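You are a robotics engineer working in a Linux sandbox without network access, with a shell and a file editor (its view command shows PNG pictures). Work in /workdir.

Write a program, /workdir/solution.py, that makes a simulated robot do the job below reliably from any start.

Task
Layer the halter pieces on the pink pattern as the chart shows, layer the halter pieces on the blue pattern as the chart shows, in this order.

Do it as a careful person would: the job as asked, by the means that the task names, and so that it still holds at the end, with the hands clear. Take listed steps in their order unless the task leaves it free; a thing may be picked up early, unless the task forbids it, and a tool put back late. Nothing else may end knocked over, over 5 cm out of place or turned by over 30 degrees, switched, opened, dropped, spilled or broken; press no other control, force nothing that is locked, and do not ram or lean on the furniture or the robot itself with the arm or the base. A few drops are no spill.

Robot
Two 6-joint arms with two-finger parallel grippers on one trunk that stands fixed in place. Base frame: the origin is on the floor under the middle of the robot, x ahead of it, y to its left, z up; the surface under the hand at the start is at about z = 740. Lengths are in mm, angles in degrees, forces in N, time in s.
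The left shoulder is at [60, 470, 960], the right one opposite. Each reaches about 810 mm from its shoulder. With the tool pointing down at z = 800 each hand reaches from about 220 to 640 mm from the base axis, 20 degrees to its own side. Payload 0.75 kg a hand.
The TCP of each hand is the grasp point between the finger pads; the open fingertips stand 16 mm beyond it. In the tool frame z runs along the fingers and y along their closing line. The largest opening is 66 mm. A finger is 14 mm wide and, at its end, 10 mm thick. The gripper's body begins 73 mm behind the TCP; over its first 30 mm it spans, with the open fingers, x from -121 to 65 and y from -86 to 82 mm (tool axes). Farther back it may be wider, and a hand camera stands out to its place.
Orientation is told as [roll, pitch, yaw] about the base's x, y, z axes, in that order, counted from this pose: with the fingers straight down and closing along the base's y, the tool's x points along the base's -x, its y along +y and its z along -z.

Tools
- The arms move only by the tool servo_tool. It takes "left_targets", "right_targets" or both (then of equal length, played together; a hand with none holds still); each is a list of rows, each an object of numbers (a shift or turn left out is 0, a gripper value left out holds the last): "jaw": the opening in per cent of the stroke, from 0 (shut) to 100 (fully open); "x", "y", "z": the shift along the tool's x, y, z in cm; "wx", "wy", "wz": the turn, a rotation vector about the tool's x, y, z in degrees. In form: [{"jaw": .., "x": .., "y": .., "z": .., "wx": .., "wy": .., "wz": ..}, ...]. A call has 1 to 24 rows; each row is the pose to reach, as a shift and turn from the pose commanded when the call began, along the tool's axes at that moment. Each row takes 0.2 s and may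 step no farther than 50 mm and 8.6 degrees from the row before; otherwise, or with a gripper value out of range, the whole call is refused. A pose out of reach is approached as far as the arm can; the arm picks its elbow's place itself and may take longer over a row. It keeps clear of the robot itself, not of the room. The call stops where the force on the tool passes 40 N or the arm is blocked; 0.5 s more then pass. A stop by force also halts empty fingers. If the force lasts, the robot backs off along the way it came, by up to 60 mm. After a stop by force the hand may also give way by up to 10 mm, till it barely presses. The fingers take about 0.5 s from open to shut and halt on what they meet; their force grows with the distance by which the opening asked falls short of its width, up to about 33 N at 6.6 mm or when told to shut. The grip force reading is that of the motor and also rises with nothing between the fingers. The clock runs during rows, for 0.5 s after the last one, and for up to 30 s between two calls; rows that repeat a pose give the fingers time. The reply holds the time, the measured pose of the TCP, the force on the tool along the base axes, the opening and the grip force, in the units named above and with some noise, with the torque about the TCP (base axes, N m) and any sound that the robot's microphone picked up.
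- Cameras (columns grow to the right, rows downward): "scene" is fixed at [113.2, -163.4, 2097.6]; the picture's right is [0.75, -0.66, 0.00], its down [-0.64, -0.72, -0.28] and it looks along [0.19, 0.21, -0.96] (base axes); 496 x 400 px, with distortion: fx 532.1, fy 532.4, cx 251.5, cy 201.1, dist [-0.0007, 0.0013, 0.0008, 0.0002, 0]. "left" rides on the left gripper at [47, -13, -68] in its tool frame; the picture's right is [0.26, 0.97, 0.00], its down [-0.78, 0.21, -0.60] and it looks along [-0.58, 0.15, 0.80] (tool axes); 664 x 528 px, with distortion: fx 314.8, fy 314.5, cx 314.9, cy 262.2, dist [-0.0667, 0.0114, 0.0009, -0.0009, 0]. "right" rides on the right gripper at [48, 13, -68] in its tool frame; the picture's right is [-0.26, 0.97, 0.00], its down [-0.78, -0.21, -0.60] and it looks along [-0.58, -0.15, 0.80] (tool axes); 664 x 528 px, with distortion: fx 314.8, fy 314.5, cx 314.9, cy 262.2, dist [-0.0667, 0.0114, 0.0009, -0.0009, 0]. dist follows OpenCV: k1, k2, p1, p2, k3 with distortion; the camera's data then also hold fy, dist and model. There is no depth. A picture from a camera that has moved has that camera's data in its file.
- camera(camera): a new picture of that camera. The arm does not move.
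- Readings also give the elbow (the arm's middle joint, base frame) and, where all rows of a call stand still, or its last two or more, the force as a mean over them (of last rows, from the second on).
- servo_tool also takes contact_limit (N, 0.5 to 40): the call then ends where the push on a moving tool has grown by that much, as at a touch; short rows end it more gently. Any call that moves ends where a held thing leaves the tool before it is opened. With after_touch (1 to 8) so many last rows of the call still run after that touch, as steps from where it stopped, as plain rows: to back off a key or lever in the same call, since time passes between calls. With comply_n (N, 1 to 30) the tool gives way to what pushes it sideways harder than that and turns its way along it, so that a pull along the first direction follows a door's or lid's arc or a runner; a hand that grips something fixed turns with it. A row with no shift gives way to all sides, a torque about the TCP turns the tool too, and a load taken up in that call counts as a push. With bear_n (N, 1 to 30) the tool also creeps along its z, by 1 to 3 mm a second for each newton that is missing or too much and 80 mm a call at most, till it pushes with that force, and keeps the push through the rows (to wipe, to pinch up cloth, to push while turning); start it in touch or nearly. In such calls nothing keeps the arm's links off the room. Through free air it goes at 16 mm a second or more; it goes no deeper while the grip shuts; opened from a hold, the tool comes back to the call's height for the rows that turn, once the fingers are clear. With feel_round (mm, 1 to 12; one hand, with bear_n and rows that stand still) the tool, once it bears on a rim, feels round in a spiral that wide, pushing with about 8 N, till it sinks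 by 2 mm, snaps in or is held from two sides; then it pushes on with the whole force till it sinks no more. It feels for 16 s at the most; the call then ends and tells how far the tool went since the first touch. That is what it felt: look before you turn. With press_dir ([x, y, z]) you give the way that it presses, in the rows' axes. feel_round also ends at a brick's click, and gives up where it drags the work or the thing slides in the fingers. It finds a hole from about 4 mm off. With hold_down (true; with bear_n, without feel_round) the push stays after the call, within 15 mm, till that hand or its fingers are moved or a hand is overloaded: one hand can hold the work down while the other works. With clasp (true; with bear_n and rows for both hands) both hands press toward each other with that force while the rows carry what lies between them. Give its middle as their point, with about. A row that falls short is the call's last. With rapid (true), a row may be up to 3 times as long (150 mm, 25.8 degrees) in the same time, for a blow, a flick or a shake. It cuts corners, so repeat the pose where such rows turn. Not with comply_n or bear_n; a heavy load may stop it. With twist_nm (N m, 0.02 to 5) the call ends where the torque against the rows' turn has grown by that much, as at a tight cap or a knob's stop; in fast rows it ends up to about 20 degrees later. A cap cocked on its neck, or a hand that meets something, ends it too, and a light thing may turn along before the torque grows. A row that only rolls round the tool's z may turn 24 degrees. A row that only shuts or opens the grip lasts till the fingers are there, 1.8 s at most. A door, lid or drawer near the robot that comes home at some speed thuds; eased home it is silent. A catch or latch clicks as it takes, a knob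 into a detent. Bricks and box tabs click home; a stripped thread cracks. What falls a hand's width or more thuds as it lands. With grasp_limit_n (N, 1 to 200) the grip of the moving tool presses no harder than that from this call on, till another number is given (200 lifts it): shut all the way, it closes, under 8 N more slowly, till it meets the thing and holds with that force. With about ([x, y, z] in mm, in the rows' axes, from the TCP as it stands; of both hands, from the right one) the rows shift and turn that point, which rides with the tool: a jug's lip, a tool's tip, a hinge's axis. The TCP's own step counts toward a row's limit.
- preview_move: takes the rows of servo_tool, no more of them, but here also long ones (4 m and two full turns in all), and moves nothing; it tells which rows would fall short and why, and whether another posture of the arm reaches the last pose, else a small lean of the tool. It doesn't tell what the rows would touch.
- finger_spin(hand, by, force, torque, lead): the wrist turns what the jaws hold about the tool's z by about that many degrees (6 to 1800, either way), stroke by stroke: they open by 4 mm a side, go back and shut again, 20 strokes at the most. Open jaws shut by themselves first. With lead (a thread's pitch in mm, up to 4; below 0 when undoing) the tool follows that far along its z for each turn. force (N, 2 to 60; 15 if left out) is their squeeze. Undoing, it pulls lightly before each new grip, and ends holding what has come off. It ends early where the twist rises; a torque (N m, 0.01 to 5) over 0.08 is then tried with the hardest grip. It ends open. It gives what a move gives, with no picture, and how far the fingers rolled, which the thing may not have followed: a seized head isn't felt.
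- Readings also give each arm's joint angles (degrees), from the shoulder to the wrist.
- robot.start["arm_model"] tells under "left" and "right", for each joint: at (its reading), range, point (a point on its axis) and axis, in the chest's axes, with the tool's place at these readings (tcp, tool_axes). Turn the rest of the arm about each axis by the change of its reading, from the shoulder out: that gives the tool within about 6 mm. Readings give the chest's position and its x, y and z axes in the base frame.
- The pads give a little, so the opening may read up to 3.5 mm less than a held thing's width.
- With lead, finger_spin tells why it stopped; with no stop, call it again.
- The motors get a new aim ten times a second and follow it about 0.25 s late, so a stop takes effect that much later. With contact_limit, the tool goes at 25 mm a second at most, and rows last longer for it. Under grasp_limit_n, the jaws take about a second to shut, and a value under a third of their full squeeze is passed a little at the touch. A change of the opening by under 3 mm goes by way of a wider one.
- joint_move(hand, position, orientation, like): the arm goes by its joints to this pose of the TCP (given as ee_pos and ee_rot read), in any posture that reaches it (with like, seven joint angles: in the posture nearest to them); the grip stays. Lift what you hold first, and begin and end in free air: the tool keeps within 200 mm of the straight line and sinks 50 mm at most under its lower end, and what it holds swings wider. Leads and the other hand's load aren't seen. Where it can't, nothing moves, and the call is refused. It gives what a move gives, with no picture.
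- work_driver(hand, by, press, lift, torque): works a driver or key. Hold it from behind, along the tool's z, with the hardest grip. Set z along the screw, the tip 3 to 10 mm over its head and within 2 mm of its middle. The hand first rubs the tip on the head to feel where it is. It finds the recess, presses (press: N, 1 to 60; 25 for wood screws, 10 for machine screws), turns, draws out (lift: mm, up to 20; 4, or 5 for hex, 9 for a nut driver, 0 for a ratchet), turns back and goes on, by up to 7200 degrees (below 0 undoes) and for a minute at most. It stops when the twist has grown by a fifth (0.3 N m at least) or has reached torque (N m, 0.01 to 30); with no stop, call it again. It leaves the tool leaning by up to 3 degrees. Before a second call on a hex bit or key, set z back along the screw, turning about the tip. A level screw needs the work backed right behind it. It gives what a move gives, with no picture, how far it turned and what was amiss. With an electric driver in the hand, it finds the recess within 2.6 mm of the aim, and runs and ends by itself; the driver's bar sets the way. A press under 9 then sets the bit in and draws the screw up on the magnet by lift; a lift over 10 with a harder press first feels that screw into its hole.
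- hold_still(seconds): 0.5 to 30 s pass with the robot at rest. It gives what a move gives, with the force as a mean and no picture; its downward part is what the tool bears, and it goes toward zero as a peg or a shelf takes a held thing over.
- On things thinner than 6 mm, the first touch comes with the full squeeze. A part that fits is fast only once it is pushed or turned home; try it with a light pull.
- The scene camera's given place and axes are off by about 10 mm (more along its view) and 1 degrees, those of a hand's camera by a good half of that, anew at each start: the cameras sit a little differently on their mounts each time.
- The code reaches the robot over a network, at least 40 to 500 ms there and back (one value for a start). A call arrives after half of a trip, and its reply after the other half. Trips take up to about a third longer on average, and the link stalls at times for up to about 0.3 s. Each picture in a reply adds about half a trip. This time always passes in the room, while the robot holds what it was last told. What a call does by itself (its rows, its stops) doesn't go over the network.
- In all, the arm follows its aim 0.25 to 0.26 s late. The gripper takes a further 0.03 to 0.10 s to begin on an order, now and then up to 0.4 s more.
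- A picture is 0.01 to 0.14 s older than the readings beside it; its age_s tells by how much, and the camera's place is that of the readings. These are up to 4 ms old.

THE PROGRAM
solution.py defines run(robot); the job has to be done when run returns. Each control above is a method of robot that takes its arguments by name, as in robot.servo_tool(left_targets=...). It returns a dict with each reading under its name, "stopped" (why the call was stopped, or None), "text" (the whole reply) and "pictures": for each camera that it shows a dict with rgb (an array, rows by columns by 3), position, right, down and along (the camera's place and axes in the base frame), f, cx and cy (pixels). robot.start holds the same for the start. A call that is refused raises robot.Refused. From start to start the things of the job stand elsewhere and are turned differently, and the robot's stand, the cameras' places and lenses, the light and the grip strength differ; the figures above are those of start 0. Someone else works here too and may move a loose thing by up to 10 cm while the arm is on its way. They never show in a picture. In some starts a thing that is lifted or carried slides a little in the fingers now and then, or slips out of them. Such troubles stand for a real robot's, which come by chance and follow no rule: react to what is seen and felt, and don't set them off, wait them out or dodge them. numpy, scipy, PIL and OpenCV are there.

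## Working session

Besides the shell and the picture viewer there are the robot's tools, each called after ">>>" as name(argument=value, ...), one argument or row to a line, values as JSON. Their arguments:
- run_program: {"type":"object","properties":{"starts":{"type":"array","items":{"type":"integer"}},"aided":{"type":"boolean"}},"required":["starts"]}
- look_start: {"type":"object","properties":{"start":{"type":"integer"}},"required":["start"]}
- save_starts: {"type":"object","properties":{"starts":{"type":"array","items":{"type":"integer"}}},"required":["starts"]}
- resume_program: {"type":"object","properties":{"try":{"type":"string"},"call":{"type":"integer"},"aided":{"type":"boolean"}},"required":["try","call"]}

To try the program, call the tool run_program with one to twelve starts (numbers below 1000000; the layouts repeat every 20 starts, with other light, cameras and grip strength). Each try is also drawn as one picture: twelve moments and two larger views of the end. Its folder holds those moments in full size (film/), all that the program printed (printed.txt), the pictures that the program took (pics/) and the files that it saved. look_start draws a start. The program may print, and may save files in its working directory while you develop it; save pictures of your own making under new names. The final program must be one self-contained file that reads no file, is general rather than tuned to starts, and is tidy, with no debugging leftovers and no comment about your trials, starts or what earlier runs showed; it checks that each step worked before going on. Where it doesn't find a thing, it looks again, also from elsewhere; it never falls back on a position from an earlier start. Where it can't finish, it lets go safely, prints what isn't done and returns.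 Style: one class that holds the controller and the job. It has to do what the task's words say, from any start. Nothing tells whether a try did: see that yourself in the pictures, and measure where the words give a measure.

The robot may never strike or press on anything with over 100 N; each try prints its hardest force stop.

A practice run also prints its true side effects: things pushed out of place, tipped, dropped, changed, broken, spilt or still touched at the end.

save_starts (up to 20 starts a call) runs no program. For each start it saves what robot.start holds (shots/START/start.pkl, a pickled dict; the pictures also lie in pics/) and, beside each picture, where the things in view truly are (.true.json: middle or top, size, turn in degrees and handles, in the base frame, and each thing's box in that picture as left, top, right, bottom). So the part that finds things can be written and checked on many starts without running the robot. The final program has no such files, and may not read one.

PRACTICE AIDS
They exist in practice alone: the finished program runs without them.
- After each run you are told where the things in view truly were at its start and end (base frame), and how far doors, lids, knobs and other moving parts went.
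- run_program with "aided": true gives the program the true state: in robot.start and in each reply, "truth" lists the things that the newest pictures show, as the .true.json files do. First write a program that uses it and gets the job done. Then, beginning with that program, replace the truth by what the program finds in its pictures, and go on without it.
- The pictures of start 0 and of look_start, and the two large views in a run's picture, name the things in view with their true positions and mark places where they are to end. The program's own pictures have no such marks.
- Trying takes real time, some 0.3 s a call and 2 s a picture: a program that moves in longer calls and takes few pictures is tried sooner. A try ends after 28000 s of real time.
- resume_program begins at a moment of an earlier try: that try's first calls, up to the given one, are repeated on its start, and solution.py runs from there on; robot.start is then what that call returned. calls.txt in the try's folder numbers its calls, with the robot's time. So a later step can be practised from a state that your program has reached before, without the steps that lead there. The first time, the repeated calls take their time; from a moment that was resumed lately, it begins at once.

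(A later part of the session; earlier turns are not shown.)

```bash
deg = lambda a: round(float(np.degrees(a)), 1)
class Dbg(HalterJob):
    n = 0; cur = None
    def t(s): return int(s.state['time_s'])
    def keep(s, view, tag, **more):
        s.n += 1; cv2.imwrite(f'x_{s.n:03d}_{tag}_{view.arm.name}.png', view.picture['rgb'][:, :, ::-1])
        pic = {k: v for k, v in view.picture.items() if k != 'rgb'}
        pickle.dump(dict(pic=pic, place=view.place, axes=view.axes, hand=view.arm.name, shift=view.arm.expected[21:], truth=s.robot.truth, stacks={k: vars(v).copy() for k, v in s.stacks.items()}, **more), open(f'x_{s.n:03d}_{tag}_{view.arm.name}.pkl', 'wb'))
    def plan_pic(s, tag): s.n += 1; cv2.imwrite(f'p_{s.n:03d}_{tag}.png', PAL[s.plan][::-1, ::-1]); np.save(f'p_{s.n:03d}_{tag}.npy', s.plan.astype(np.int8))
    def true(s, name, near):
        ts = [x for x in s.robot.truth or [] if name in x['name']]
        return min(ts, key=lambda x: np.linalg.norm(np.array(x['centre'][:2]) - near)) if ts else None
    def send(s, arm, poses, **o):
        r = super().send(arm, poses, **o)
        if r: log('  STOP', arm.name, s.t(), r[:130], s.tip_pose(arm)[0])
        return r
    def grip(s, arm, opening, **o):
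        super().grip(arm, opening, **o); s.gs = getattr(s, 'gs', 0) + bool(s.state['stopped'])
        if s.state['stopped'] and 'passed its limit at 40' not in s.state['stopped']: log('  GRIPSTOP', s.state['stopped'][:120])
    def survey(s, first=False):
        super().survey(first); s.plan_pic('survey')
        log('survey', s.t(), [len(a.sightings) for a in s.arms.values()], [a.expected[15:17] for a in s.arms.values()], ' '.join(f"{k[:4]}{len(s.loose(k))}" for k in SIZES))
    def look_at(s, *a, **k): s.cur = super().look_at(*a, **k); return s.cur
    def locate(s, kind, near, heading=0.0, arm=None):
        n0 = s.t()
        try: t = super().locate(kind, near, heading, arm)
        finally: s.keep(s.cur, 'see' + kind)
        log(f' see {t.face} {s.cur.arm.name[0]} {t.pose[:2]} {deg(t.pose[2])} fit {t.fit:.2f} {t.filled:.2f} t{n0}'); return t
    def pinch(s, arm, thing, station, facing=1):
        s.gs = 0; s.lands = 0; h = super().pinch(arm, thing, station, facing)
        log(f"  pinch {arm.name[0]} {h.at - APEX*SIZES[thing.kind]} h {h.height:.1f} pitch {deg(h.pitch)} skew {deg(wrap(h.skew, np.pi))} o {s.state[arm.name + '_opening']} lands {s.lands} stops {s.gs}"); return h
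    def land(s, *a): s.lands += 1; super().land(*a)
    def free_lane(s, arm, piece, stack):
        tr = super().free_lane(arm, piece, stack); s.plan_pic('lane'); log('  lane bend', deg(tr[-1][2] - tr[0][2]), 'to', tr[-1][:2], 'over', placed(-2*APEX - [15, 0], tr[-1])); return tr
    def draw_in(s, *a):
        s.trail = []; return super().draw_in(*a)
    def fit_held(s, view, face, stack, guess, lift):
        f = super().fit_held(view, face, stack, guess, lift); s.keep(view, 'held' + face, guess=guess, lift=lift, face=face, colour=stack.colour)
        a, g = within([placed(AXLE, f.pose), placed([70, 0], f.pose)], stack.pose); s.trail.append(f"{a[0] + 45:.0f}/{a[1]:+.1f}/{g[1]:+.0f} f{f.fit*100:.0f},{f.filled*100:.0f}"); return f
    def steer(s, arm, hold, face, stack, take_view):
        try: f = super().steer(arm, hold, face, stack, take_view)
        finally: log('  steer', ' | '.join(s.trail))
        log(f"  held {within(f.pose[:2], stack.pose)} {deg(f.pose[2] - stack.pose[2])} worst {s.worst_miss(f.pose, stack):.1f}"); return f
    def find_stack(s, view, stack):
        p = stack.pose.copy(); super().find_stack(view, stack); s.keep(view, 'back')
        if (p != stack.pose).any(): log('  stack moved', stack.pose[:2] - p[:2], deg(stack.pose[2] - p[2]))
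    def fit_outline(s, view, face, size, *a, **k):
        s.last = super().fit_outline(view, face, size, *a, **k)
        if k.get('part') == 0.7: s.keep(view, 'heldcup', z=a[1](0, 0), goal=a[0]); log(f"  cupheld {within(s.last.pose[:2], a[0])} {deg(s.last.pose[2] - a[0][2])} f {s.last.fit:.2f} {s.last.filled:.2f}")
        return s.last
    def lies_on(s, arm, kind, stack):
        ok = super().lies_on(arm, kind, stack); f = s.last; s.keep(s.cur, 'done' + kind); t = s.true(kind, stack.pose[:2]); p = s.true(stack.colour, stack.pose[:2])
        tr = f"true {np.array(t['centre'][:2]) - p['centre'][:2] + [17, 0]} top {t['top_z']}" if t and p else ''
        log(f"RESULT {stack.colour} {kind} {ok} {within(f.pose[:2], stack.pose)} {deg(f.pose[2] - stack.pose[2])} f {f.fit:.2f} {f.filled:.2f} {tr} t{s.t()}"); return ok
    def free_hands(s):
        e = traceback.format_exc()
        if 'GiveUp' in e or 'Dropped' in e: log('TROUBLE', e.strip().split('\n')[-1][-170:])
        super().free_hands()
def run(robot):
    try: Dbg(Spy(robot)).run()
    except Exception: log(traceback.format_exc()[-900:])
E
cat > dev/mk.sh <<'E'
cd /workdir; cat dev/p1.py dev/p2.py dev/p3.py > dev/final.py
if [ "$1" = final ]; then cp dev/final.py solution.py; else cat dev/final.py dev/dbg.py $1 > solution.py; fi
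E
sh dev/mk.sh; python -m pyflakes dev/final.py 2>&1 | head; wc -l dev/final.py
```

```text
python3.13: No module named pyflakes
1062 dev/final.py
```

```bash
cd /workdir && ls && ls dev tmp | head -100 && cat dev/mk.sh && cat dev/p1.py
```

```text
dev
pics
runs
shots
solution.py
start0
tmp
dev:
core.py
crop.py
dbg.py
e1.py
e10.py
e11.py
e12.py
e13.py
e14.py
e15.py
e16.py
e17.py
e2.py
e3.py
e4.py
e5.py
e6.py
e7.py
e8.py
e9.py
fake.py
final.py
kin0.py
lib0.py
mk.sh
mont.py
p1.py
p2.py
p3.py
show.sh
sim
tab.py
vis0.py
wlib.py
xlib.py
ylib.py

tmp:
M.pkl
a.png
a1.png
a2.png
b.png
col.py
m0.png
m1.png
t.py
t2.py
t3.py
v1.py
v2.py
w
cd /workdir; cat dev/p1.py dev/p2.py dev/p3.py > dev/final.py
if [ "$1" = final ]; then cp dev/final.py solution.py; else cat dev/final.py dev/dbg.py $1 > solution.py; fi
"""Layers the halter pieces on the pink pattern and then on the blue one.

Lengths are in mm and angles in radians. A hand's pose is the middle between its fingertips with the tool's
axes. Places are told in the frame of the cutting mat's grid, which lies close to the robot's base frame.
"""
from types import SimpleNamespace

import cv2
import numpy as np
from scipy import ndimage
from scipy.spatial.transform import Rotation

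HANDS = ("left", "right")
PATTERNS = ("pink", "blue")
LAYERS = ("gold", "mesh", "lining", "cup")
JOINTS = [0, 1, 3, 4, 5, 6]
UP = np.array([0.0, 0.0, 1.0])
DOWNWARD = np.diag([-1.0, 1.0, -1.0])
STROKE = 66.0
TIP = np.array([3.8, 0.0, 16.0])
WRIST, REACH = 216.0, 583.0  # from the fingertips to the wrist, and from there to the shoulder at most
WRIST_TURN = np.radians(158)
FRICTION = np.radians([[-0.15, -1.4, -0.4, -0.17, -0.35, -0.25], [0.15, 0.95, 0.4, 0.17, 0.35, 0.25]])

# Silhouette of a fingertip, from the middle of its end: pairs of points along three edges.
FINGER_EDGES = np.array([[[3.5, 0, 0], [-3.5, 0, 0]], [[-5.4, 0.1, -1.2], [-15.4, 2.8, -30]],
                         [[11.2, 14.4, -30], [5.2, 2.4, -1.2]]])

MAT_Z = 749.0
CARRY_Z = 935.0
STAND_X, STAND_Z = 160.0, 818.0  # the front edge and the top of the robot's own stand
GRID = np.array([19.95, 19.96])

# Half of a cloth piece's outline, from the apex round to the middle of the base.
HALF_OUTLINE = np.array([[75, 0], [71.6, 5], [66.4, 10], [53.4, 20], [38.3, 30], [21.1, 40], [2.2, 50],
                         [-19.3, 60], [-31.7, 65], [-46.3, 70], [-54.6, 72], [-63, 73], [-64.8, 70],
                         [-67.1, 65], [-68.7, 60], [-70.8, 50], [-72.3, 40], [-74.1, 20], [-74.8, 0]])
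OUTLINE = np.vstack([HALF_OUTLINE, HALF_OUTLINE[-2:0:-1] * [1, -1]])
APEX = np.array([75.0, 0.0])
CENTROID = np.array([-17.0, 0.0])
AXLE = np.array([-45.0, 0.0])  # the point of a dragged piece that doesn't slide sideways
CLOTH_THICKNESS = 1.4
PATTERN_Z = MAT_Z + 4

# For turning a piece over: the hand's height and its lead over the piece's middle while dragging, and its last pitch.
TOW_HEIGHT, TOW_LEAD, FLIP_PITCH = 60.0, 38.0, np.radians(20)

# Logarithms of colours against the mat's: red less green, blue less green, green; and the speckle.
TONES = {"mat": (0.0, 0.0, 0.0, 0.02), "glitter": (0.39, -0.15, 0.3, 0.03), "plain": (0.41, -0.43, -0.04, 0.005),
         "mesh": (0.31, 0.09, 0.58, 0.003), "lining": (0.48, -0.04, 0.21, 0.004), "cup": (0.32, 0.12, -0.58, 0.01),
         "pink": (0.68, 0.26, 0.16, 0.004), "blue": (0.02, 0.35, 0.29, 0.004)}
TONE_SPREAD = np.array([0.06, 0.06, 0.3, 0.012])
FACES = {"gold": ("glitter", "plain"), "mesh": ("mesh",), "lining": ("lining",), "cup": ("cup",),
         "pink": ("pink",), "blue": ("blue",)}
SIZES = {"gold": 1.0, "mesh": 1.0, "lining": 1.0, "cup": 0.722, "pink": 1.067, "blue": 1.067}

# The plan is a picture of the work area from above.
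PLAN_CORNER, PLAN_CELL, PLAN_SHAPE = np.array([130.0, -700.0]), 2.0, (300, 700)


def rotation(vector):
    return Rotation.from_rotvec(vector).as_matrix()


def rotvec(matrix):
    return Rotation.from_matrix(matrix).as_rotvec()


def unit(v):
    return v / np.linalg.norm(v, axis=-1, keepdims=True)


def wrap(value, period=2 * np.pi):
    return (value + period / 2) % period - period / 2


def turned(points, angle):
    c, s = np.cos(angle), np.sin(angle)
    return np.asarray(points) @ np.array([[c, s], [-s, c]])


def placed(points, pose):
    return turned(points, pose[2]) + pose[:2]


def within(points, pose):
    return turned(np.asarray(points) - pose[:2], -pose[2])


def raised(points, z):
    points = np.asarray(points, float)
    return np.concatenate([points, np.broadcast_to(z, points.shape[:-1])[..., None]], -1)


def tool_axes(yaw, tilt=0.0):
    """Fingers down, turned about the vertical, then tilted about their closing line."""
    return rotation(UP * yaw) @ rotation([0, tilt, 0]) @ DOWNWARD


def camera_axes(picture):
    u, _, v = np.linalg.svd(np.column_stack([picture["right"], picture["down"], picture["along"]]))
    return u @ v


def project(picture, place, axes, points):
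    """Pixels of points; those outside the lens's field fall far off the picture."""
    local = (points - place) @ axes
    depth = np.maximum(local[..., 2], 1e-3)
    x, y = local[..., 0] / depth, local[..., 1] / depth
    k1, k2, p1, p2, k3 = picture.get("dist", np.zeros(5))
    r2 = np.minimum(x * x + y * y, 4.0)
    radial = 1 + r2 * (k1 + r2 * (k2 + r2 * k3))
    u = picture["f"] * (x * radial + 2 * p1 * x * y + p2 * (r2 + 2 * x * x)) + picture["cx"]
    v = picture.get("fy", picture["f"]) * (y * radial + p1 * (r2 + 2 * y * y) + 2 * p2 * x * y) + picture["cy"]
    return np.where((r2 < 4.0)[..., None], np.stack([u, v], -1), -1e3)


def rays(picture, pixels):
    lens = np.array([[picture["f"], 0, picture["cx"]], [0, picture.get("fy", picture["f"]), picture["cy"]], [0, 0, 1]])
    flat = cv2.undistortPointsIter(np.asarray(pixels, float).reshape(-1, 1, 2), lens,
                                   np.asarray(picture.get("dist", np.zeros(5)), float), None, None, (3, 20, 1e-9))
    return raised(flat.reshape(-1, 2), 1.0)


def sample(image, pixels):
    flat = pixels.reshape(pixels.shape[0], -1, 2).astype(np.float32)
    values = cv2.remap(image, flat[..., 0], flat[..., 1], cv2.INTER_LINEAR)
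    return values.reshape(pixels.shape[:-1] + image.shape[2:])


def rim(outline, count):
    """Evenly spaced points on a closed outline, with their outward normals."""
    closed = np.vstack([outline, outline[:1]])
    run = np.r_[0, np.cumsum(np.linalg.norm(np.diff(closed, axis=0), axis=1))]
    at = (np.arange(count) + 0.5) * run[-1] / count
    side = np.searchsorted(run, at) - 1
    along = unit(closed[side + 1] - closed[side])
    return closed[side] + along * (at - run[side])[:, None], np.column_stack([along[:, 1], -along[:, 0]])


class GiveUp(Exception):
    """A step cannot be done."""


class Dropped(GiveUp):
    """What was held has left the fingers."""


class HalterJob:
    def __init__(self, robot):
        self.robot = robot
        self.state = robot.start
        self.arms = {hand: self.describe_arm(hand) for hand in HANDS}
        self.grid_origin = None
        self.cells = PLAN_CORNER + PLAN_CELL * np.stack(np.indices(PLAN_SHAPE), -1)
        self.plan = np.full(PLAN_SHAPE, -1)
        self.plan_worth = np.zeros(PLAN_SHAPE)
        self.stacks = {}

    # ---------------------------------------------------------------- kinematics

    def describe_arm(self, hand):
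        model, chest = self.state["arm_model"][hand], np.array(self.state["chest position"])
        picture = self.state["pictures"][hand]
        tcp, axes = self.read_pose(hand)
        u, _, v = np.linalg.svd(np.array(model["tool_axes"]).T)
        arm = SimpleNamespace(
            name=hand, home=np.radians(model["at"])[JOINTS], limits=np.radians(model["range"])[JOINTS],
            points=np.array(model["point"])[JOINTS] + chest, pivots=unit(np.array(model["axis"])[JOINTS]),
            tcp=np.array(model["tcp"]) + chest, axes=u @ v, side=1.0 if hand == "left" else -1.0,
            mount=axes.T @ (picture["position"] - tcp), mount_axes=axes.T @ camera_axes(picture),
            errors=np.zeros(24), expected=np.zeros(24), sightings=[], tip=TIP.copy(),
            band=FRICTION.copy(), slide=np.full(6, 0.5),
            command=(tcp, axes), jaw=STROKE, turn=np.zeros(3), mat=np.array([86.0, 114.0, 100.0]), load=None)
        arm.q = arm.aim = arm.home
        return arm

    def read_pose(self, hand):
        turn = Rotation.from_euler("xyz", self.state[hand + "_ee_rot"], degrees=True).as_matrix()
        return np.array(self.state[hand + "_ee_pos"], float), turn @ DOWNWARD

    @staticmethod
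    def chain(arm, q):
        """The TCP, the tool's axes, and the joints' axes and places, as the robot itself reckons them."""
        axes, shift, pivots, points = np.eye(3), np.zeros(3), np.empty((6, 3)), np.empty((6, 3))
        for i, turn in enumerate(rotation(arm.pivots * (q - arm.home)[:, None])):
            pivots[i], points[i] = axes @ arm.pivots[i], axes @ arm.points[i] + shift
            axes = axes @ turn
            shift = points[i] - axes @ arm.points[i]
        return axes @ arm.tcp + shift, axes @ arm.axes, pivots, points

    def true_chain(self, arm, q):
        """The same with the arm's errors: joint offsets, sag, and the turn and shift of its foot."""
        tcp, _, pivots, points = self.chain(arm, q)
        load = np.cross(pivots, tcp - points)[:, 2] / 400
        tcp, axes, pivots, points = self.chain(arm, q + arm.errors[:6] + arm.errors[6:12] * load)
        turn, foot = rotation(arm.errors[12:15]), arm.points[1]
        shift = foot + arm.errors[15:18] - turn @ foot
        return turn @ tcp + shift, turn @ axes, pivots @ turn.T, points @ turn.T + shift, load

    def tip_pose(self, arm, q=None):
        tcp, axes = self.true_chain(arm, arm.q if q is None else q)[:2]
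        return tcp + axes @ (arm.tip + arm.errors[21:] - arm.expected[21:]), axes

    def camera_pose(self, arm, q):
        tcp, axes = self.true_chain(arm, q)[:2]
        return tcp + axes @ (arm.mount + arm.errors[21:]), axes @ rotation(arm.errors[18:21]) @ arm.mount_axes

    def solve(self, arm, place, axes, seed, as_read=False):
        """Joint readings for a pose of the fingertips, or of the TCP as read; and how far they miss it."""
        q = seed.copy()
        for _ in range(40):
            at, now, pivots, points = (self.chain if as_read else self.true_chain)(arm, q)[:4]
            if not as_read:
                at = at + now @ (arm.tip + arm.errors[21:] - arm.expected[21:])
            miss = np.r_[place - at, 200 * rotvec(axes @ now.T)]
            if np.linalg.norm(miss) < 0.02:
                break
            jacobian = np.vstack([np.cross(pivots, at - points).T, 200 * pivots.T])
            step = np.linalg.solve(jacobian.T @ jacobian + 9 * np.eye(6), jacobian.T @ miss)
            q = np.clip(q + step / max(1, np.abs(step).max() / 0.4), *arm.limits.T)
        return q, np.linalg.norm(miss)

    # ---------------------------------------------------------------- motion

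    def note(self, reply):
        self.state = reply
        for arm in self.arms.values():
            seed = np.radians(reply[arm.name + "_joint angles"])[JOINTS]
            arm.q = self.solve(arm, *self.read_pose(arm.name), seed, as_read=True)[0]

    @staticmethod
    def row(command, place, turn, jaw):
        tcp, axes = command
        values = np.r_[axes.T @ (place - tcp) / 10, np.degrees(rotvec(axes.T @ turn)), 100 * jaw / STROKE]
        return dict(zip(("x", "y", "z", "wx", "wy", "wz", "jaw"), values.tolist()))

    def send(self, arm, poses, **options):
        """Plays (TCP, axes, opening) rows as the robot reckons them; returns why it stopped, if it did."""
        rows, (tcp, axes) = [], arm.command
        for place, turn, jaw in poses:
            spin = rotvec(axes.T @ turn)
            parts = int(max(np.linalg.norm(place - tcp) / 48, np.linalg.norm(spin) / np.radians(8.3))) + 1
            rows += [(tcp + (place - tcp) * k / parts, axes @ rotation(spin * k / parts), jaw)
                     for k in range(1, parts + 1)]
            tcp, axes = place, turn
        for first in range(0, len(rows), 24):
            part = rows[first:first + 24]
            targets = [self.row(arm.command, *pose) for pose in part]
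            self.note(self.robot.servo_tool(**{arm.name + "_targets": targets}, **options))
            arm.command, arm.jaw = part[-1][:2], part[-1][2]
            if self.state["stopped"]:
                self.start_afresh(arm)
                return self.state["stopped"]
        return None

    def start_afresh(self, arm):
        """After a stop the robot takes the measured pose for the commanded one."""
        arm.command, arm.aim, arm.slide = self.read_pose(arm.name), arm.q, np.full(6, 0.5)

    def led(self, arm):
        """The pose to command: each joint's aim is led by its friction, toward the way it last moved."""
        return self.chain(arm, arm.aim + arm.band[0] + arm.slide * (arm.band[1] - arm.band[0]))[:2]

    @staticmethod
    def learn_friction(arm):
        short = arm.aim - arm.q
        share = np.where(arm.slide == 1, [[0.4], [1]], np.where(arm.slide == 0, [[1], [0.4]], 0.4))
        band = np.clip(arm.band + share * short, -0.07, 0.07)
        width = np.clip(band[1] - band[0], 0.4 * np.ptp(FRICTION, axis=0), 3 * np.ptp(FRICTION, axis=0))
        held = band[0] + arm.slide * (band[1] - band[0])
        arm.band = np.array([held - arm.slide * width, held + (1 - arm.slide) * width])

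    def follow(self, arm, poses, jaw=None, rest=1, touching=False, **options):
        """Runs the fingertips through poses, a row each."""
        jaws = np.broadcast_to(arm.jaw if jaw is None else jaw, len(poses))
        rows = []
        for (place, axes), opening in zip(poses, jaws):
            q, miss = self.solve(arm, place, axes, arm.aim)
            if miss > 3:
                raise GiveUp(f"the {arm.name} hand cannot reach {np.round(place)}")
            arm.slide = np.clip(arm.slide + 3 * (q - arm.aim) / (arm.band[1] - arm.band[0]), 0, 1)
            arm.aim = q
            rows.append((*self.led(arm), opening))
        stopped = self.send(arm, rows + rows[-1:] * rest, **options)
        if rest and not touching and not stopped:
            self.learn_friction(arm)
        return stopped

    @staticmethod
    def line(start, end, step=35.0, turn=0.12):
        spin = rotvec(start[1].T @ end[1])
        count = int(max(np.linalg.norm(end[0] - start[0]) / step, np.linalg.norm(spin) / turn)) + 1
        return [(start[0] + (end[0] - start[0]) * k / count, start[1] @ rotation(spin * k / count))
                for k in range(1, count + 1)]

    def aimed(self, arm):
        return self.tip_pose(arm, arm.aim)

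    def move(self, arm, place, axes=None, step=35.0, **options):
        start = self.aimed(arm)
        end = np.asarray(place, float), start[1] if axes is None else axes
        return self.follow(arm, self.line(start, end, step), **options)

    def settle(self, arm, near=0.8, tries=4):
        """Urges on each joint that friction holds short of its aim."""
        for _ in range(tries):
            if np.linalg.norm(self.tip_pose(arm)[0] - self.aimed(arm)[0]) < near:
                break
            short = arm.aim - arm.q
            arm.slide = np.where(np.abs(short) > np.radians(0.07), short > 0, arm.slide).astype(float)
            self.send(arm, [(*self.led(arm), arm.jaw)] * 2)
            self.learn_friction(arm)

    @staticmethod
    def stretch(arm, place, axes):
        return np.linalg.norm(place - WRIST * axes[:, 2] - arm.points[1])

    @staticmethod
    def outward(arm, point):
        """The distance and the bearing of a point from an arm's shoulder, seen from above."""
        x, y = np.asarray(point)[:2] - arm.points[1, :2]
        return np.hypot(x, y), np.arctan2(y, x)

    def leaned(self, arm, place, yaw=0.0, pitch=0.0, roll=0.0):
        """The tool's axes, leaned toward the shoulder as far as the reach demands."""
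        axes = rotation([roll, 0, 0]) @ tool_axes(yaw, pitch)
        hinge = np.cross(UP, unit((arm.points[1] - place) * [1, 1, 0]))
        for angle in np.radians(np.arange(55)):
            if self.stretch(arm, place, rotation(hinge * angle) @ axes) < REACH:
                return rotation(hinge * angle) @ axes
        raise GiveUp(f"the {arm.name} hand cannot reach {np.round(place)}")

    def travel(self, arm, *stops, step=30.0, **options):
        """Goes through stops of (x, y, z, yaw, pitch, roll); angles left out are 0."""
        way = np.r_[self.aimed(arm)[0], arm.turn][None]
        for stop in stops:
            stop = np.r_[stop, np.zeros(6 - len(stop))]
            count = int(max(np.linalg.norm((stop - way[-1])[:3]) / step, np.abs(stop - way[-1])[3:].max() / 0.12)) + 1
            way = np.vstack([way, np.linspace(way[-1], stop, count + 1)[1:]])
        for _ in range(2):
            stopped = self.follow(arm, [(row[:3], self.leaned(arm, row[:3], *row[3:])) for row in way[1:]], **options)
            reached = np.linalg.norm(way[:-1, :3] - self.tip_pose(arm)[0], axis=1).argmin() if stopped else -1
            arm.turn, way = way[reached, 3:], way[reached:]
            if arm.load and self.state[arm.name + "_opening"] < 0.6:
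                raise Dropped(f"the {arm.load} piece slipped from the fingers")
            if not stopped:
                return
        raise GiveUp(f"the {arm.name} hand was stopped: {stopped[:90]}")

    def cross(self, arm, stop, **options):
        """Rises first, and goes to a stop over everything on the table."""
        place = self.aimed(arm)[0]
        rise = [np.r_[max(place[0], STAND_X + 60), place[1], 860, arm.turn]] if place[2] < 850 else []
        self.travel(arm, *rise, stop, **options)

    def park(self, arm):
        if np.linalg.norm(self.aimed(arm)[0] - [330, 420 * arm.side, 960]) > 5:
            self.cross(arm, [330, 420 * arm.side, 960], step=45, rest=0)

    def other(self, arm):
        return self.arms[HANDS[arm.side > 0]]

    def grip(self, arm, opening, **options):
        self.note(self.robot.servo_tool(**{arm.name + "_targets": [{"jaw": 100 * opening / STROKE}]}, **options))
        arm.jaw = opening
        if self.state["stopped"]:
            self.start_afresh(arm)

    # ---------------------------------------------------------------- calibration

    def look(self, arm):
        """A picture from a hand at rest, with the camera's true pose; the mat's grid refines the arm's errors."""
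        picture = self.robot.camera(camera=arm.name)["pictures"][arm.name]
        axes = camera_axes(picture) @ arm.mount_axes.T
        q = self.solve(arm, picture["position"] - axes @ arm.mount, axes, arm.q, as_read=True)[0]
        arm.q = q
        return self.register(arm, picture, q)

    def register(self, arm, picture, q):
        place, axes = self.camera_pose(arm, q)
        found = self.fit_grid(picture, place, axes, sure=len(arm.sightings) >= 3)
        if found is not None:
            axes, height, node = found
            if self.grid_origin is None:
                self.grid_origin = place[:2] + node
            place = np.r_[place[:2] + wrap(self.grid_origin - place[:2] - node, GRID), MAT_Z + height]
            arm.sightings.append((q, place, axes))
            self.calibrate(arm)
        return self.view_of(arm, picture, place, axes)

    def calibrate(self, arm):
        spread = np.r_[np.radians([0.6, 0.5, 0.5, 3, 3, 3]), np.radians([0.4] * 6), np.radians([0.3] * 3), [6, 6, 3],
                       np.radians([0.4] * 3), [1.5] * 3]
        scale = np.r_[[1 / 0.3] * 3, [1 / np.radians(0.06)] * 3]
        for _ in range(3):
            normal, pull = np.diag(spread ** -2.0), (arm.expected - arm.errors) / spread ** 2
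            for q, place, axes in arm.sightings[:6] + arm.sightings[6:][-24:]:
                _, tool, pivots, points, load = self.true_chain(arm, q)
                at, now = self.camera_pose(arm, q)
                joints = np.vstack([np.cross(pivots, at - points).T, pivots.T])
                foot = np.vstack([np.cross(np.eye(3), at - points[1]).T, np.eye(3)])
                zero = np.zeros((3, 3))
                jacobian = np.hstack([joints, joints * load, foot, np.eye(6, 3), np.block([[zero, tool], [tool, zero]])])
                jacobian *= scale[:, None]
                miss = np.r_[place - at, rotvec(axes @ now.T)] * scale
                weight = 1 / np.sqrt(1 + miss @ miss / 50)
                normal += weight * jacobian.T @ jacobian
                pull += weight * jacobian.T @ miss
            arm.errors = arm.errors + np.linalg.solve(normal, pull)

    @staticmethod
    def mat_mask(rgb):
        red, green, blue = cv2.split(cv2.GaussianBlur(rgb.astype(np.float32), (0, 0), 1.5) + 4)
        return (green > 1.12 * red) & (green > 0.97 * blue) & (green > 35)

    def grid_lines(self, rgb):
        """Pixels on thin bright lines of the mat, with the lines' directions and strengths."""
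        mat = cv2.erode(self.mat_mask(rgb).astype(np.uint8), np.ones((7, 7), np.uint8)) > 0
        light = cv2.GaussianBlur(np.log(rgb.astype(np.float32).sum(2) + 30), (0, 0), 1.2)
        gx, gy = cv2.Sobel(light, -1, 1, 0) / 8, cv2.Sobel(light, -1, 0, 1) / 8
        xx, yy, xy = (cv2.Sobel(light, -1, *order) / 4 for order in ((2, 0), (0, 2), (1, 1)))
        a, b = (yy - xx) / 2, -xy
        strength = np.hypot(a, b) - (xx + yy) / 2
        across = np.arctan2(b, a) / 2
        offset = (gx * np.cos(across) + gy * np.sin(across)) / np.maximum(strength, 1e-6)
        ridge = mat & (xx + yy < 0) & (strength > 0.002)
        mean_a, mean_b, total = (cv2.GaussianBlur(v * strength * ridge, (0, 0), 2.5) for v in (a, b, np.hypot(a, b)))
        straight = np.hypot(mean_a, mean_b) / (total + 1e-12)
        v, u = np.nonzero(ridge & (np.abs(offset) < 0.6) & (straight > 0.7))
        best = np.argsort(-(strength * straight)[v, u])[:5000]
        v, u = v[best], u[best]
        pixels = np.column_stack([u + offset[v, u] * np.cos(across[v, u]), v + offset[v, u] * np.sin(across[v, u])])
        angle = np.arctan2(mean_b[v, u], mean_a[v, u]) / 2
        return pixels, np.column_stack([-np.sin(angle), np.cos(angle)]), strength[v, u]

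    def fit_grid(self, picture, place, axes, sure):
        """The camera's axes, its height and the way to a grid node under it, or None without a clear grid."""
        pixels, along, strength = self.grid_lines(picture["rgb"])
        if len(pixels) < 400:
            return None
        sight = unit(rays(picture, pixels))
        planes = unit(np.cross(sight, rays(picture, pixels + along)))
        near = (sight @ axes[2]) < -0.45
        if near.sum() < 400:
            return None
        sight, planes = sight[near], planes[near]
        trust = np.minimum(strength[near] / np.percentile(strength[near], 70), 1)
        each = np.arange(len(sight))

        # Each line's plane of sight holds one of the grid's two directions.
        askew = np.abs((planes @ axes.T)[:, :2]) / np.sqrt(np.maximum(1 - (sight @ axes.T)[:, :2] ** 2, 0.05))
        across = 1 - askew.argmin(1)
        trust = trust * (askew.min(1) < (0.15 if sure else 0.25))

        # Under the right turn and height the lines fall evenly spaced; their phase gives the node.
        span, few = np.radians([0] if sure else np.arange(-7.5, 8, 1.25)), np.nonzero(trust)[0][::1 if sure else 5]
        heights = place[2] - MAT_Z + np.arange(-6, 7) * (0.5 if sure else 2.0)
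        members, best = np.eye(2, dtype=np.float32)[across[few]] * trust[few, None].astype(np.float32), -1
        for turn in rotation(np.stack(np.meshgrid(span, span, span), -1).reshape(-1, 3)) @ axes:
            seen = sight[few] @ turn.T
            slope = seen[np.arange(len(few)), across[few]] / -seen[:, 2] / GRID[across[few]]
            phase = np.outer(2 * np.pi * heights, slope).astype(np.float32)
            sums = np.cos(phase) @ members + 1j * (np.sin(phase) @ members)
            score = np.abs(sums).sum(1)
            if score.max() > best:
                best, axes, height = score.max(), turn, heights[score.argmax()]
                node = np.angle(sums[score.argmax()]) / (2 * np.pi) * GRID

        for width in (4, 3, 2, 1.5, 1, 0.8, 0.8, 0.8):
            seen = sight @ axes.T
            hit = seen * (height / -seen[:, 2:])
            slant = np.eye(3)[across] + np.outer(hit[each, across] / height, UP)
            pixel = np.linalg.norm((slant @ axes)[:, :2], axis=1) * (hit @ axes[:, 2]) / picture["f"]
            miss = wrap(hit[each, across] - node[across], GRID[across]) / pixel
            jacobian = np.column_stack([np.cross(hit, slant), slant[:, 2], -np.eye(2)[across]]) / pixel[:, None]
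            weight = trust / (1 + (miss / width) ** 2) ** 2
            normal = jacobian.T * weight @ jacobian + 1e-3 * np.eye(6)
            step = -np.linalg.solve(normal, jacobian.T * weight @ miss)
            axes, height, node = rotation(step[:3]) @ axes, height + step[3], node + step[4:]
        doubt = np.sqrt(np.diag(np.linalg.inv(normal)))
        if trust[np.abs(miss) < 1].sum() < 0.6 * trust.sum() or doubt[3:].max() > 0.7:
            return None
        return axes, height, node

    def find_fingertips(self, arm, picture, opening):
        """Fits the fingertips' silhouettes, which tells how the camera sits on its mount; returns the fit's share."""
        steps = [np.linspace(0, 1, n)[:, None] for n in (6, 20, 20)]
        half = np.vstack([a + (b - a) * t for (a, b), t in zip(FINGER_EDGES, steps)]) + [0, opening / 2, 0]
        runs = np.vstack([np.tile(unit(b - a), (len(t), 1)) for (a, b), t in zip(FINGER_EDGES, steps)])
        points, runs = np.vstack([half, half * [1, -1, 1]]) + TIP, np.vstack([runs, runs * [-1, 1, -1]])

        def seen(shift, where=points):
            return project(picture, arm.mount + shift, arm.mount_axes, where)

        def normals_at(shift):
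            along = unit(seen(shift, points + runs) - seen(shift))
            return np.column_stack([-along[:, 1], along[:, 0]])

        light = cv2.GaussianBlur(picture["rgb"].max(2).astype(np.float32), (0, 0), 0.9)
        shifts = np.stack(np.meshgrid(*[np.arange(-20, 21, 1.33)] * 3), -1).reshape(-1, 1, 3)
        pixels, normals, level = seen(shifts), normals_at(np.zeros(3)), np.log(light + 15)
        contrast = sample(level, pixels + 3.5 * normals) - sample(level, pixels - 3.5 * normals)
        shift = shifts[np.argmax(np.clip(contrast, -0.4, 0.4).mean(1)), 0]
        for span in (5, 3, 2, 2):
            pixels, normals, t = seen(shift), normals_at(shift), np.arange(-span, span, 0.1)
            probe = pixels[:, None] + t[:, None] * normals[:, None]
            rise = sample(light, probe + 0.7 * normals[:, None]) - sample(light, probe - 0.7 * normals[:, None])
            miss = t[rise.argmax(1)]
            weight = np.clip(rise.max(1) / 10, 0, 1) / (1 + (2 * miss / span) ** 2) ** 2
            jacobian = np.column_stack([((seen(shift + d) - pixels) * normals).sum(1) for d in np.eye(3)])
            shift = shift + np.linalg.solve(jacobian.T * weight @ jacobian + np.eye(3), jacobian.T * weight @ miss)
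        arm.errors[21:] = arm.expected[21:] = shift
        return np.mean((np.abs(miss) < 1.2) & (rise.max(1) > 2))
```

```bash
cd /workdir && cat dev/p2.py
```

```text
    # ---------------------------------------------------------------- seeing

    def view_of(self, arm, picture, place, axes):
        """A picture with its camera's pose and its tones."""
        rgb, mat = picture["rgb"].astype(np.float32), self.mat_mask(picture["rgb"])
        if mat.sum() > 3000:
            arm.mat = np.median(rgb[mat], axis=0)
        red, green, blue = cv2.split(np.log((cv2.GaussianBlur(rgb, (0, 0), 0.7) + 5) / (arm.mat + 5)).astype(np.float32))
        ripple = np.abs(red + green - cv2.GaussianBlur(red + green, (0, 0), 4)) / 2
        speckle = cv2.medianBlur(np.minimum(ripple * 2000, 60).astype(np.uint8), 15).astype(np.float32) / 2000
        return SimpleNamespace(arm=arm, picture=picture, place=place, axes=axes,
                               tones=cv2.merge([red - green, blue - green, green, speckle]))

    @staticmethod
    def pixels_of(view, points):
        """Where points lie in a view, and whether they are in it and clear of the open fingers."""
        arm, pixels = view.arm, project(view.picture, view.place, view.axes, points)
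        clear = ((pixels > 2) & (pixels < np.array(view.tones.shape[1::-1]) - 3)).all(-1)
        sight = unit((points - view.place) @ view.axes @ arm.mount_axes.T)
        for side in ([1, 1, 1], [1, -1, 1]):
            edges = (FINGER_EDGES + [0, STROKE / 2, 0]) * side + TIP - arm.mount - arm.expected[21:]
            walls = unit(np.cross(edges[:, 0], edges[:, 1]))
            walls *= np.sign(walls @ edges.mean((0, 1)))[:, None]
            clear &= (sight @ walls.T).min(-1) < -0.025
        return pixels, clear

    def from_above(self, view):
        """The tone that a view shows in each cell of the plan, and how steeply it sees the cell."""
        points = raised(self.cells, MAT_Z + 2)
        pixels, clear = self.pixels_of(view, points)
        tones = sample(cv2.GaussianBlur(view.tones, (0, 0), 1.5), pixels)
        distance = np.linalg.norm((tones[..., None, :] - list(TONES.values())) / TONE_SPREAD, axis=-1)
        return distance.argmin(-1), clear * unit(view.place - points)[..., 2]

    def draw_plan(self, view, anew=True):
        """Enters a view where it is the steepest; anew, also wherever it is steep enough."""
        tones, worth = self.from_above(view)
        better = worth > np.clip(self.plan_worth, 0.45, 0.72 if anew else 1.0)
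        self.plan[better], self.plan_worth[better] = tones[better], worth[better]

    def shows(self, *tones):
        return np.isin(self.plan, [list(TONES).index(tone) for tone in tones])

    def things(self, kind):
        """The things of a kind in the plan, with their middles, their main faces and the bearing of a corner."""
        whole = cv2.contourArea(OUTLINE.astype(np.float32)) * (SIZES[kind] / PLAN_CELL) ** 2
        labels = ndimage.label(ndimage.binary_opening(self.shows(*FACES[kind]), iterations=2))[0]
        ground, found = self.shows("mat", "plain", *PATTERNS), []
        for label in np.nonzero(np.bincount(labels.ravel())[1:] > 0.25 * whole)[0] + 1:
            blob = ndimage.binary_fill_holes(labels == label)
            ring = ndimage.binary_dilation(blob, iterations=8) & ~ndimage.binary_dilation(blob, iterations=3)
            if blob.sum() < 1.7 * whole and ground[ring].mean() > 0.5:
                middle = self.cells[blob].mean(0)
                found.append(SimpleNamespace(
                    kind=kind, blob=blob, middle=middle, share=blob.sum() / whole,
                    bearing=np.angle((((self.cells[blob] - middle) @ [1, 1j]) ** 3).sum()) / 3,
                    face=max(FACES[kind], key=lambda face: self.shows(face)[blob].sum())))
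        return found

    def loose(self, kind):
        """The things of a kind that are not yet part of a stack, the most complete first."""
        taken = [stack.pose[:2] for stack in self.stacks.values() if kind in LAYERS[:stack.layers]]
        free = [thing for thing in self.things(kind) if all(np.linalg.norm(thing.middle - at) > 60 for at in taken)]
        return sorted(free, key=lambda thing: abs(np.log(thing.share)))

    def fit_outline(self, view, face, size, pose, height, spans=(8, 4, 2.5, 2, 2), part=1.0):
        """Draws an outline onto the edges of a face's colour near it, using that part of its length from the base.

        height gives the heights of points of the rim. Returns the pose, the share of the visible rim that fits,
        and the share of it that has the face's colour just inside.
        """
        points, normals = rim(OUTLINE * size, 150)
        used = points[:, 0] < size * APEX[0] * (2 * part - 1)
        points, normals, pose = points[used], normals[used], np.array(pose, float)
        for span in spans:
            at, out, t = placed(points, pose), turned(normals, pose[2]), np.arange(-span - 2, span + 2.01, 0.25)
            probes = raised(at[:, None] + t[:, None] * out[:, None], np.reshape(height(at, out), (-1, 1)))
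            pixels, clear = self.pixels_of(view, probes)
            tones = (sample(view.tones, pixels)[..., :3] - TONES[face][:3]) / (1.6 * TONE_SPREAD[:3])
            likeness = np.exp(-0.5 * (tones ** 2).sum(-1))
            change = np.linalg.norm((tones[:, 12:-4] - tones[:, 4:-12]) * [1, 1, 2], axis=2)
            score = np.sqrt(change) * likeness[:, :-16] * np.clip(1.3 - likeness[:, 16:] / (likeness[:, :-16] + 0.01), 0, 1)
            near = score > 0.6 * score.max(1, keepdims=True)
            miss = t[8:-8][(change * near).argmax(1)]
            visible, strength = clear.all(1), np.clip(score.max(1) / 0.3, 0, 1)
            weight = visible * strength / (1 + (2 * miss / span) ** 2) ** 2
            lever = at - pose[:2]
            jacobian = np.column_stack([out, lever[:, 0] * out[:, 1] - lever[:, 1] * out[:, 0]])
            pose += np.linalg.solve(jacobian.T * weight @ jacobian + np.diag([0.1, 0.1, 300]), jacobian.T * weight @ miss)
        count = max(visible.sum(), len(points) / 2)
        return SimpleNamespace(pose=pose, fit=np.exp(-0.5 * (miss[visible & (strength > 0.5)] / 1.2) ** 2).sum() / count,
                               filled=(likeness[visible, 0] > 0.2).sum() / count)

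    def fit_thing(self, view, thing, heading, z=MAT_Z + CLOTH_THICKNESS):
        """Gives a thing its pose. Its three corners are much alike; the one toward heading is the likeliest apex."""
        def height(at, out):
            if thing.kind in PATTERNS:  # where its side faces the camera, a pattern's colour ends at the mat
                return np.where(((view.place[:2] - at) * out).sum(1) > 0, MAT_Z + 1, PATTERN_Z)
            return z

        size = SIZES[thing.kind]
        fits = [self.fit_outline(view, thing.face, size, np.r_[thing.middle - turned(CENTROID * size, angle), angle], height)
                for angle in thing.bearing + np.radians([0, 120, 240])]
        best = max(fits, key=lambda found: found.fit + 0.06 * np.cos(found.pose[2] - heading))
        thing.pose, thing.fit, thing.filled = np.r_[best.pose[:2], wrap(best.pose[2])], best.fit, best.filled
        return thing

    def fit_held(self, view, face, stack, guess, lift):
        """Fits a piece that lies on a stack but for its apex, which is held up by lift."""
        border, normals = rim(OUTLINE * SIZES[stack.colour], 60)

        def height(at, _):
            beyond = ((within(at, stack.pose)[:, None] - border) * normals).sum(2).max(1)
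            station = np.linalg.norm(at - placed(APEX, guess), axis=1)
            lying = np.interp(beyond, [5, 35], [self.top_of(stack), MAT_Z]) + CLOTH_THICKNESS
            return lying + lift * np.clip(1 - station / 70, 0, 1) ** 2

        return self.fit_outline(view, face, 1.0, guess, height, spans=(12, 6, 3, 2, 2), part=0.8)

    @staticmethod
    def top_of(stack):
        return PATTERN_Z + CLOTH_THICKNESS * stack.layers

    def look_at(self, arm, point, yaw=0.0):
        """A view with the point just below the open fingertips, entered in the plan."""
        self.park(self.other(arm))
        sight = arm.mount - TIP + 250 * unit(TIP + [14, 0, 0] - arm.mount)
        yaw, pitch, place = self.wound(arm, point, yaw), np.radians(10), raised(point, 910)
        for _ in range(4):
            place = (place + raised(point, MAT_Z) - self.leaned(arm, place, yaw, pitch) @ sight) / 2
        self.cross(arm, np.r_[place, yaw, pitch], jaw=STROKE, rest=2)
        view = self.look(arm)
        self.draw_plan(view)
        return view

    def wound(self, arm, point, yaw):
        """The same yaw, wound to where the wrist can reach it."""
        bearing = self.outward(arm, point)[1]
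        return bearing + np.clip(wrap(yaw - bearing), -WRIST_TURN, WRIST_TURN)

    def nearest_arm(self, *points):
        return min(self.arms.values(), key=lambda arm: max(self.outward(arm, point)[0] for point in points))

    def locate(self, kind, near, heading=0.0, arm=None):
        """Looks closely at the thing of a kind that was last seen near a point, and follows it if it has moved."""
        for attempt in range(4):
            view = self.look_at(arm or self.nearest_arm(near), near, yaw=[0.0, 0.0, 0.6, -0.6][attempt])
            found = [thing for thing in self.loose(kind) if np.linalg.norm(thing.middle - near) < 140]
            if not found:
                continue
            thing = min(found, key=lambda thing: np.linalg.norm(thing.middle - near))
            centred, near = np.linalg.norm(thing.middle - near) < 25, thing.middle
            self.fit_thing(view, thing, heading)
            if centred and (thing.fit > 0.6 or attempt > 1):
                return thing
        raise GiveUp(f"the {kind} piece is not where it was")

    # ---------------------------------------------------------------- getting ready

    def prepare(self, arm):
        """Finds the fingertips in the hand's picture, and the arm's errors from three views of the grid."""
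        x, y, turn = 380.0, 210.0 * arm.side, -arm.side * np.radians(70)
        self.travel(arm, [x, y, 900], rest=2)
        picture = self.robot.camera(camera=arm.name)["pictures"][arm.name]
        self.find_fingertips(arm, picture, STROKE)
        self.register(arm, picture, arm.q)
        for stop in ([x, y, 835, turn], [x + 40, y - 70 * arm.side, 850, turn / 3.5, np.radians(-15)]):
            self.travel(arm, stop, rest=2)
            self.look(arm)

    def join_frames(self, view):
        """Both arms must count the grid's lines alike: shifts an arm's frame to where its view agrees with the plan."""
        tones, worth = self.from_above(view)
        both, arm = (worth > 0.65) & (self.plan_worth > 0.65), view.arm
        shifts = [GRID * [i, k] for i in (0, -1, 1) for k in (0, -1, 1)]
        shift = max(shifts, key=lambda way: (np.roll(tones, np.rint(way / PLAN_CELL).astype(int), (0, 1)) == self.plan)[both].sum())
        arm.errors[15:17] += shift
        arm.expected[15:17] += shift
        arm.sightings = [(q, place + raised(shift, 0), axes) for q, place, axes in arm.sightings]
        view.place = view.place + raised(shift, 0)

    def survey(self, first=False):
        """Draws the plan afresh from views of both hands."""
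        self.plan_worth[:] = 0
        for arm in self.arms.values():
            self.park(self.other(arm))
            if first:
                self.prepare(arm)
            for count, (x, y) in enumerate(((250, 30), (430, 130), (430, 330), (250, 430), (250, 230))):
                self.cross(arm, [x, y * arm.side, 930, 0, np.radians(8)], jaw=STROKE, rest=2)
                view = self.look(arm)
                if first and count == 0:
                    self.join_frames(view)
                self.draw_plan(view, anew=False)
            if len(arm.sightings) < 3:
                raise GiveUp(f"the {arm.name} hand's camera finds no grid on the mat")
```

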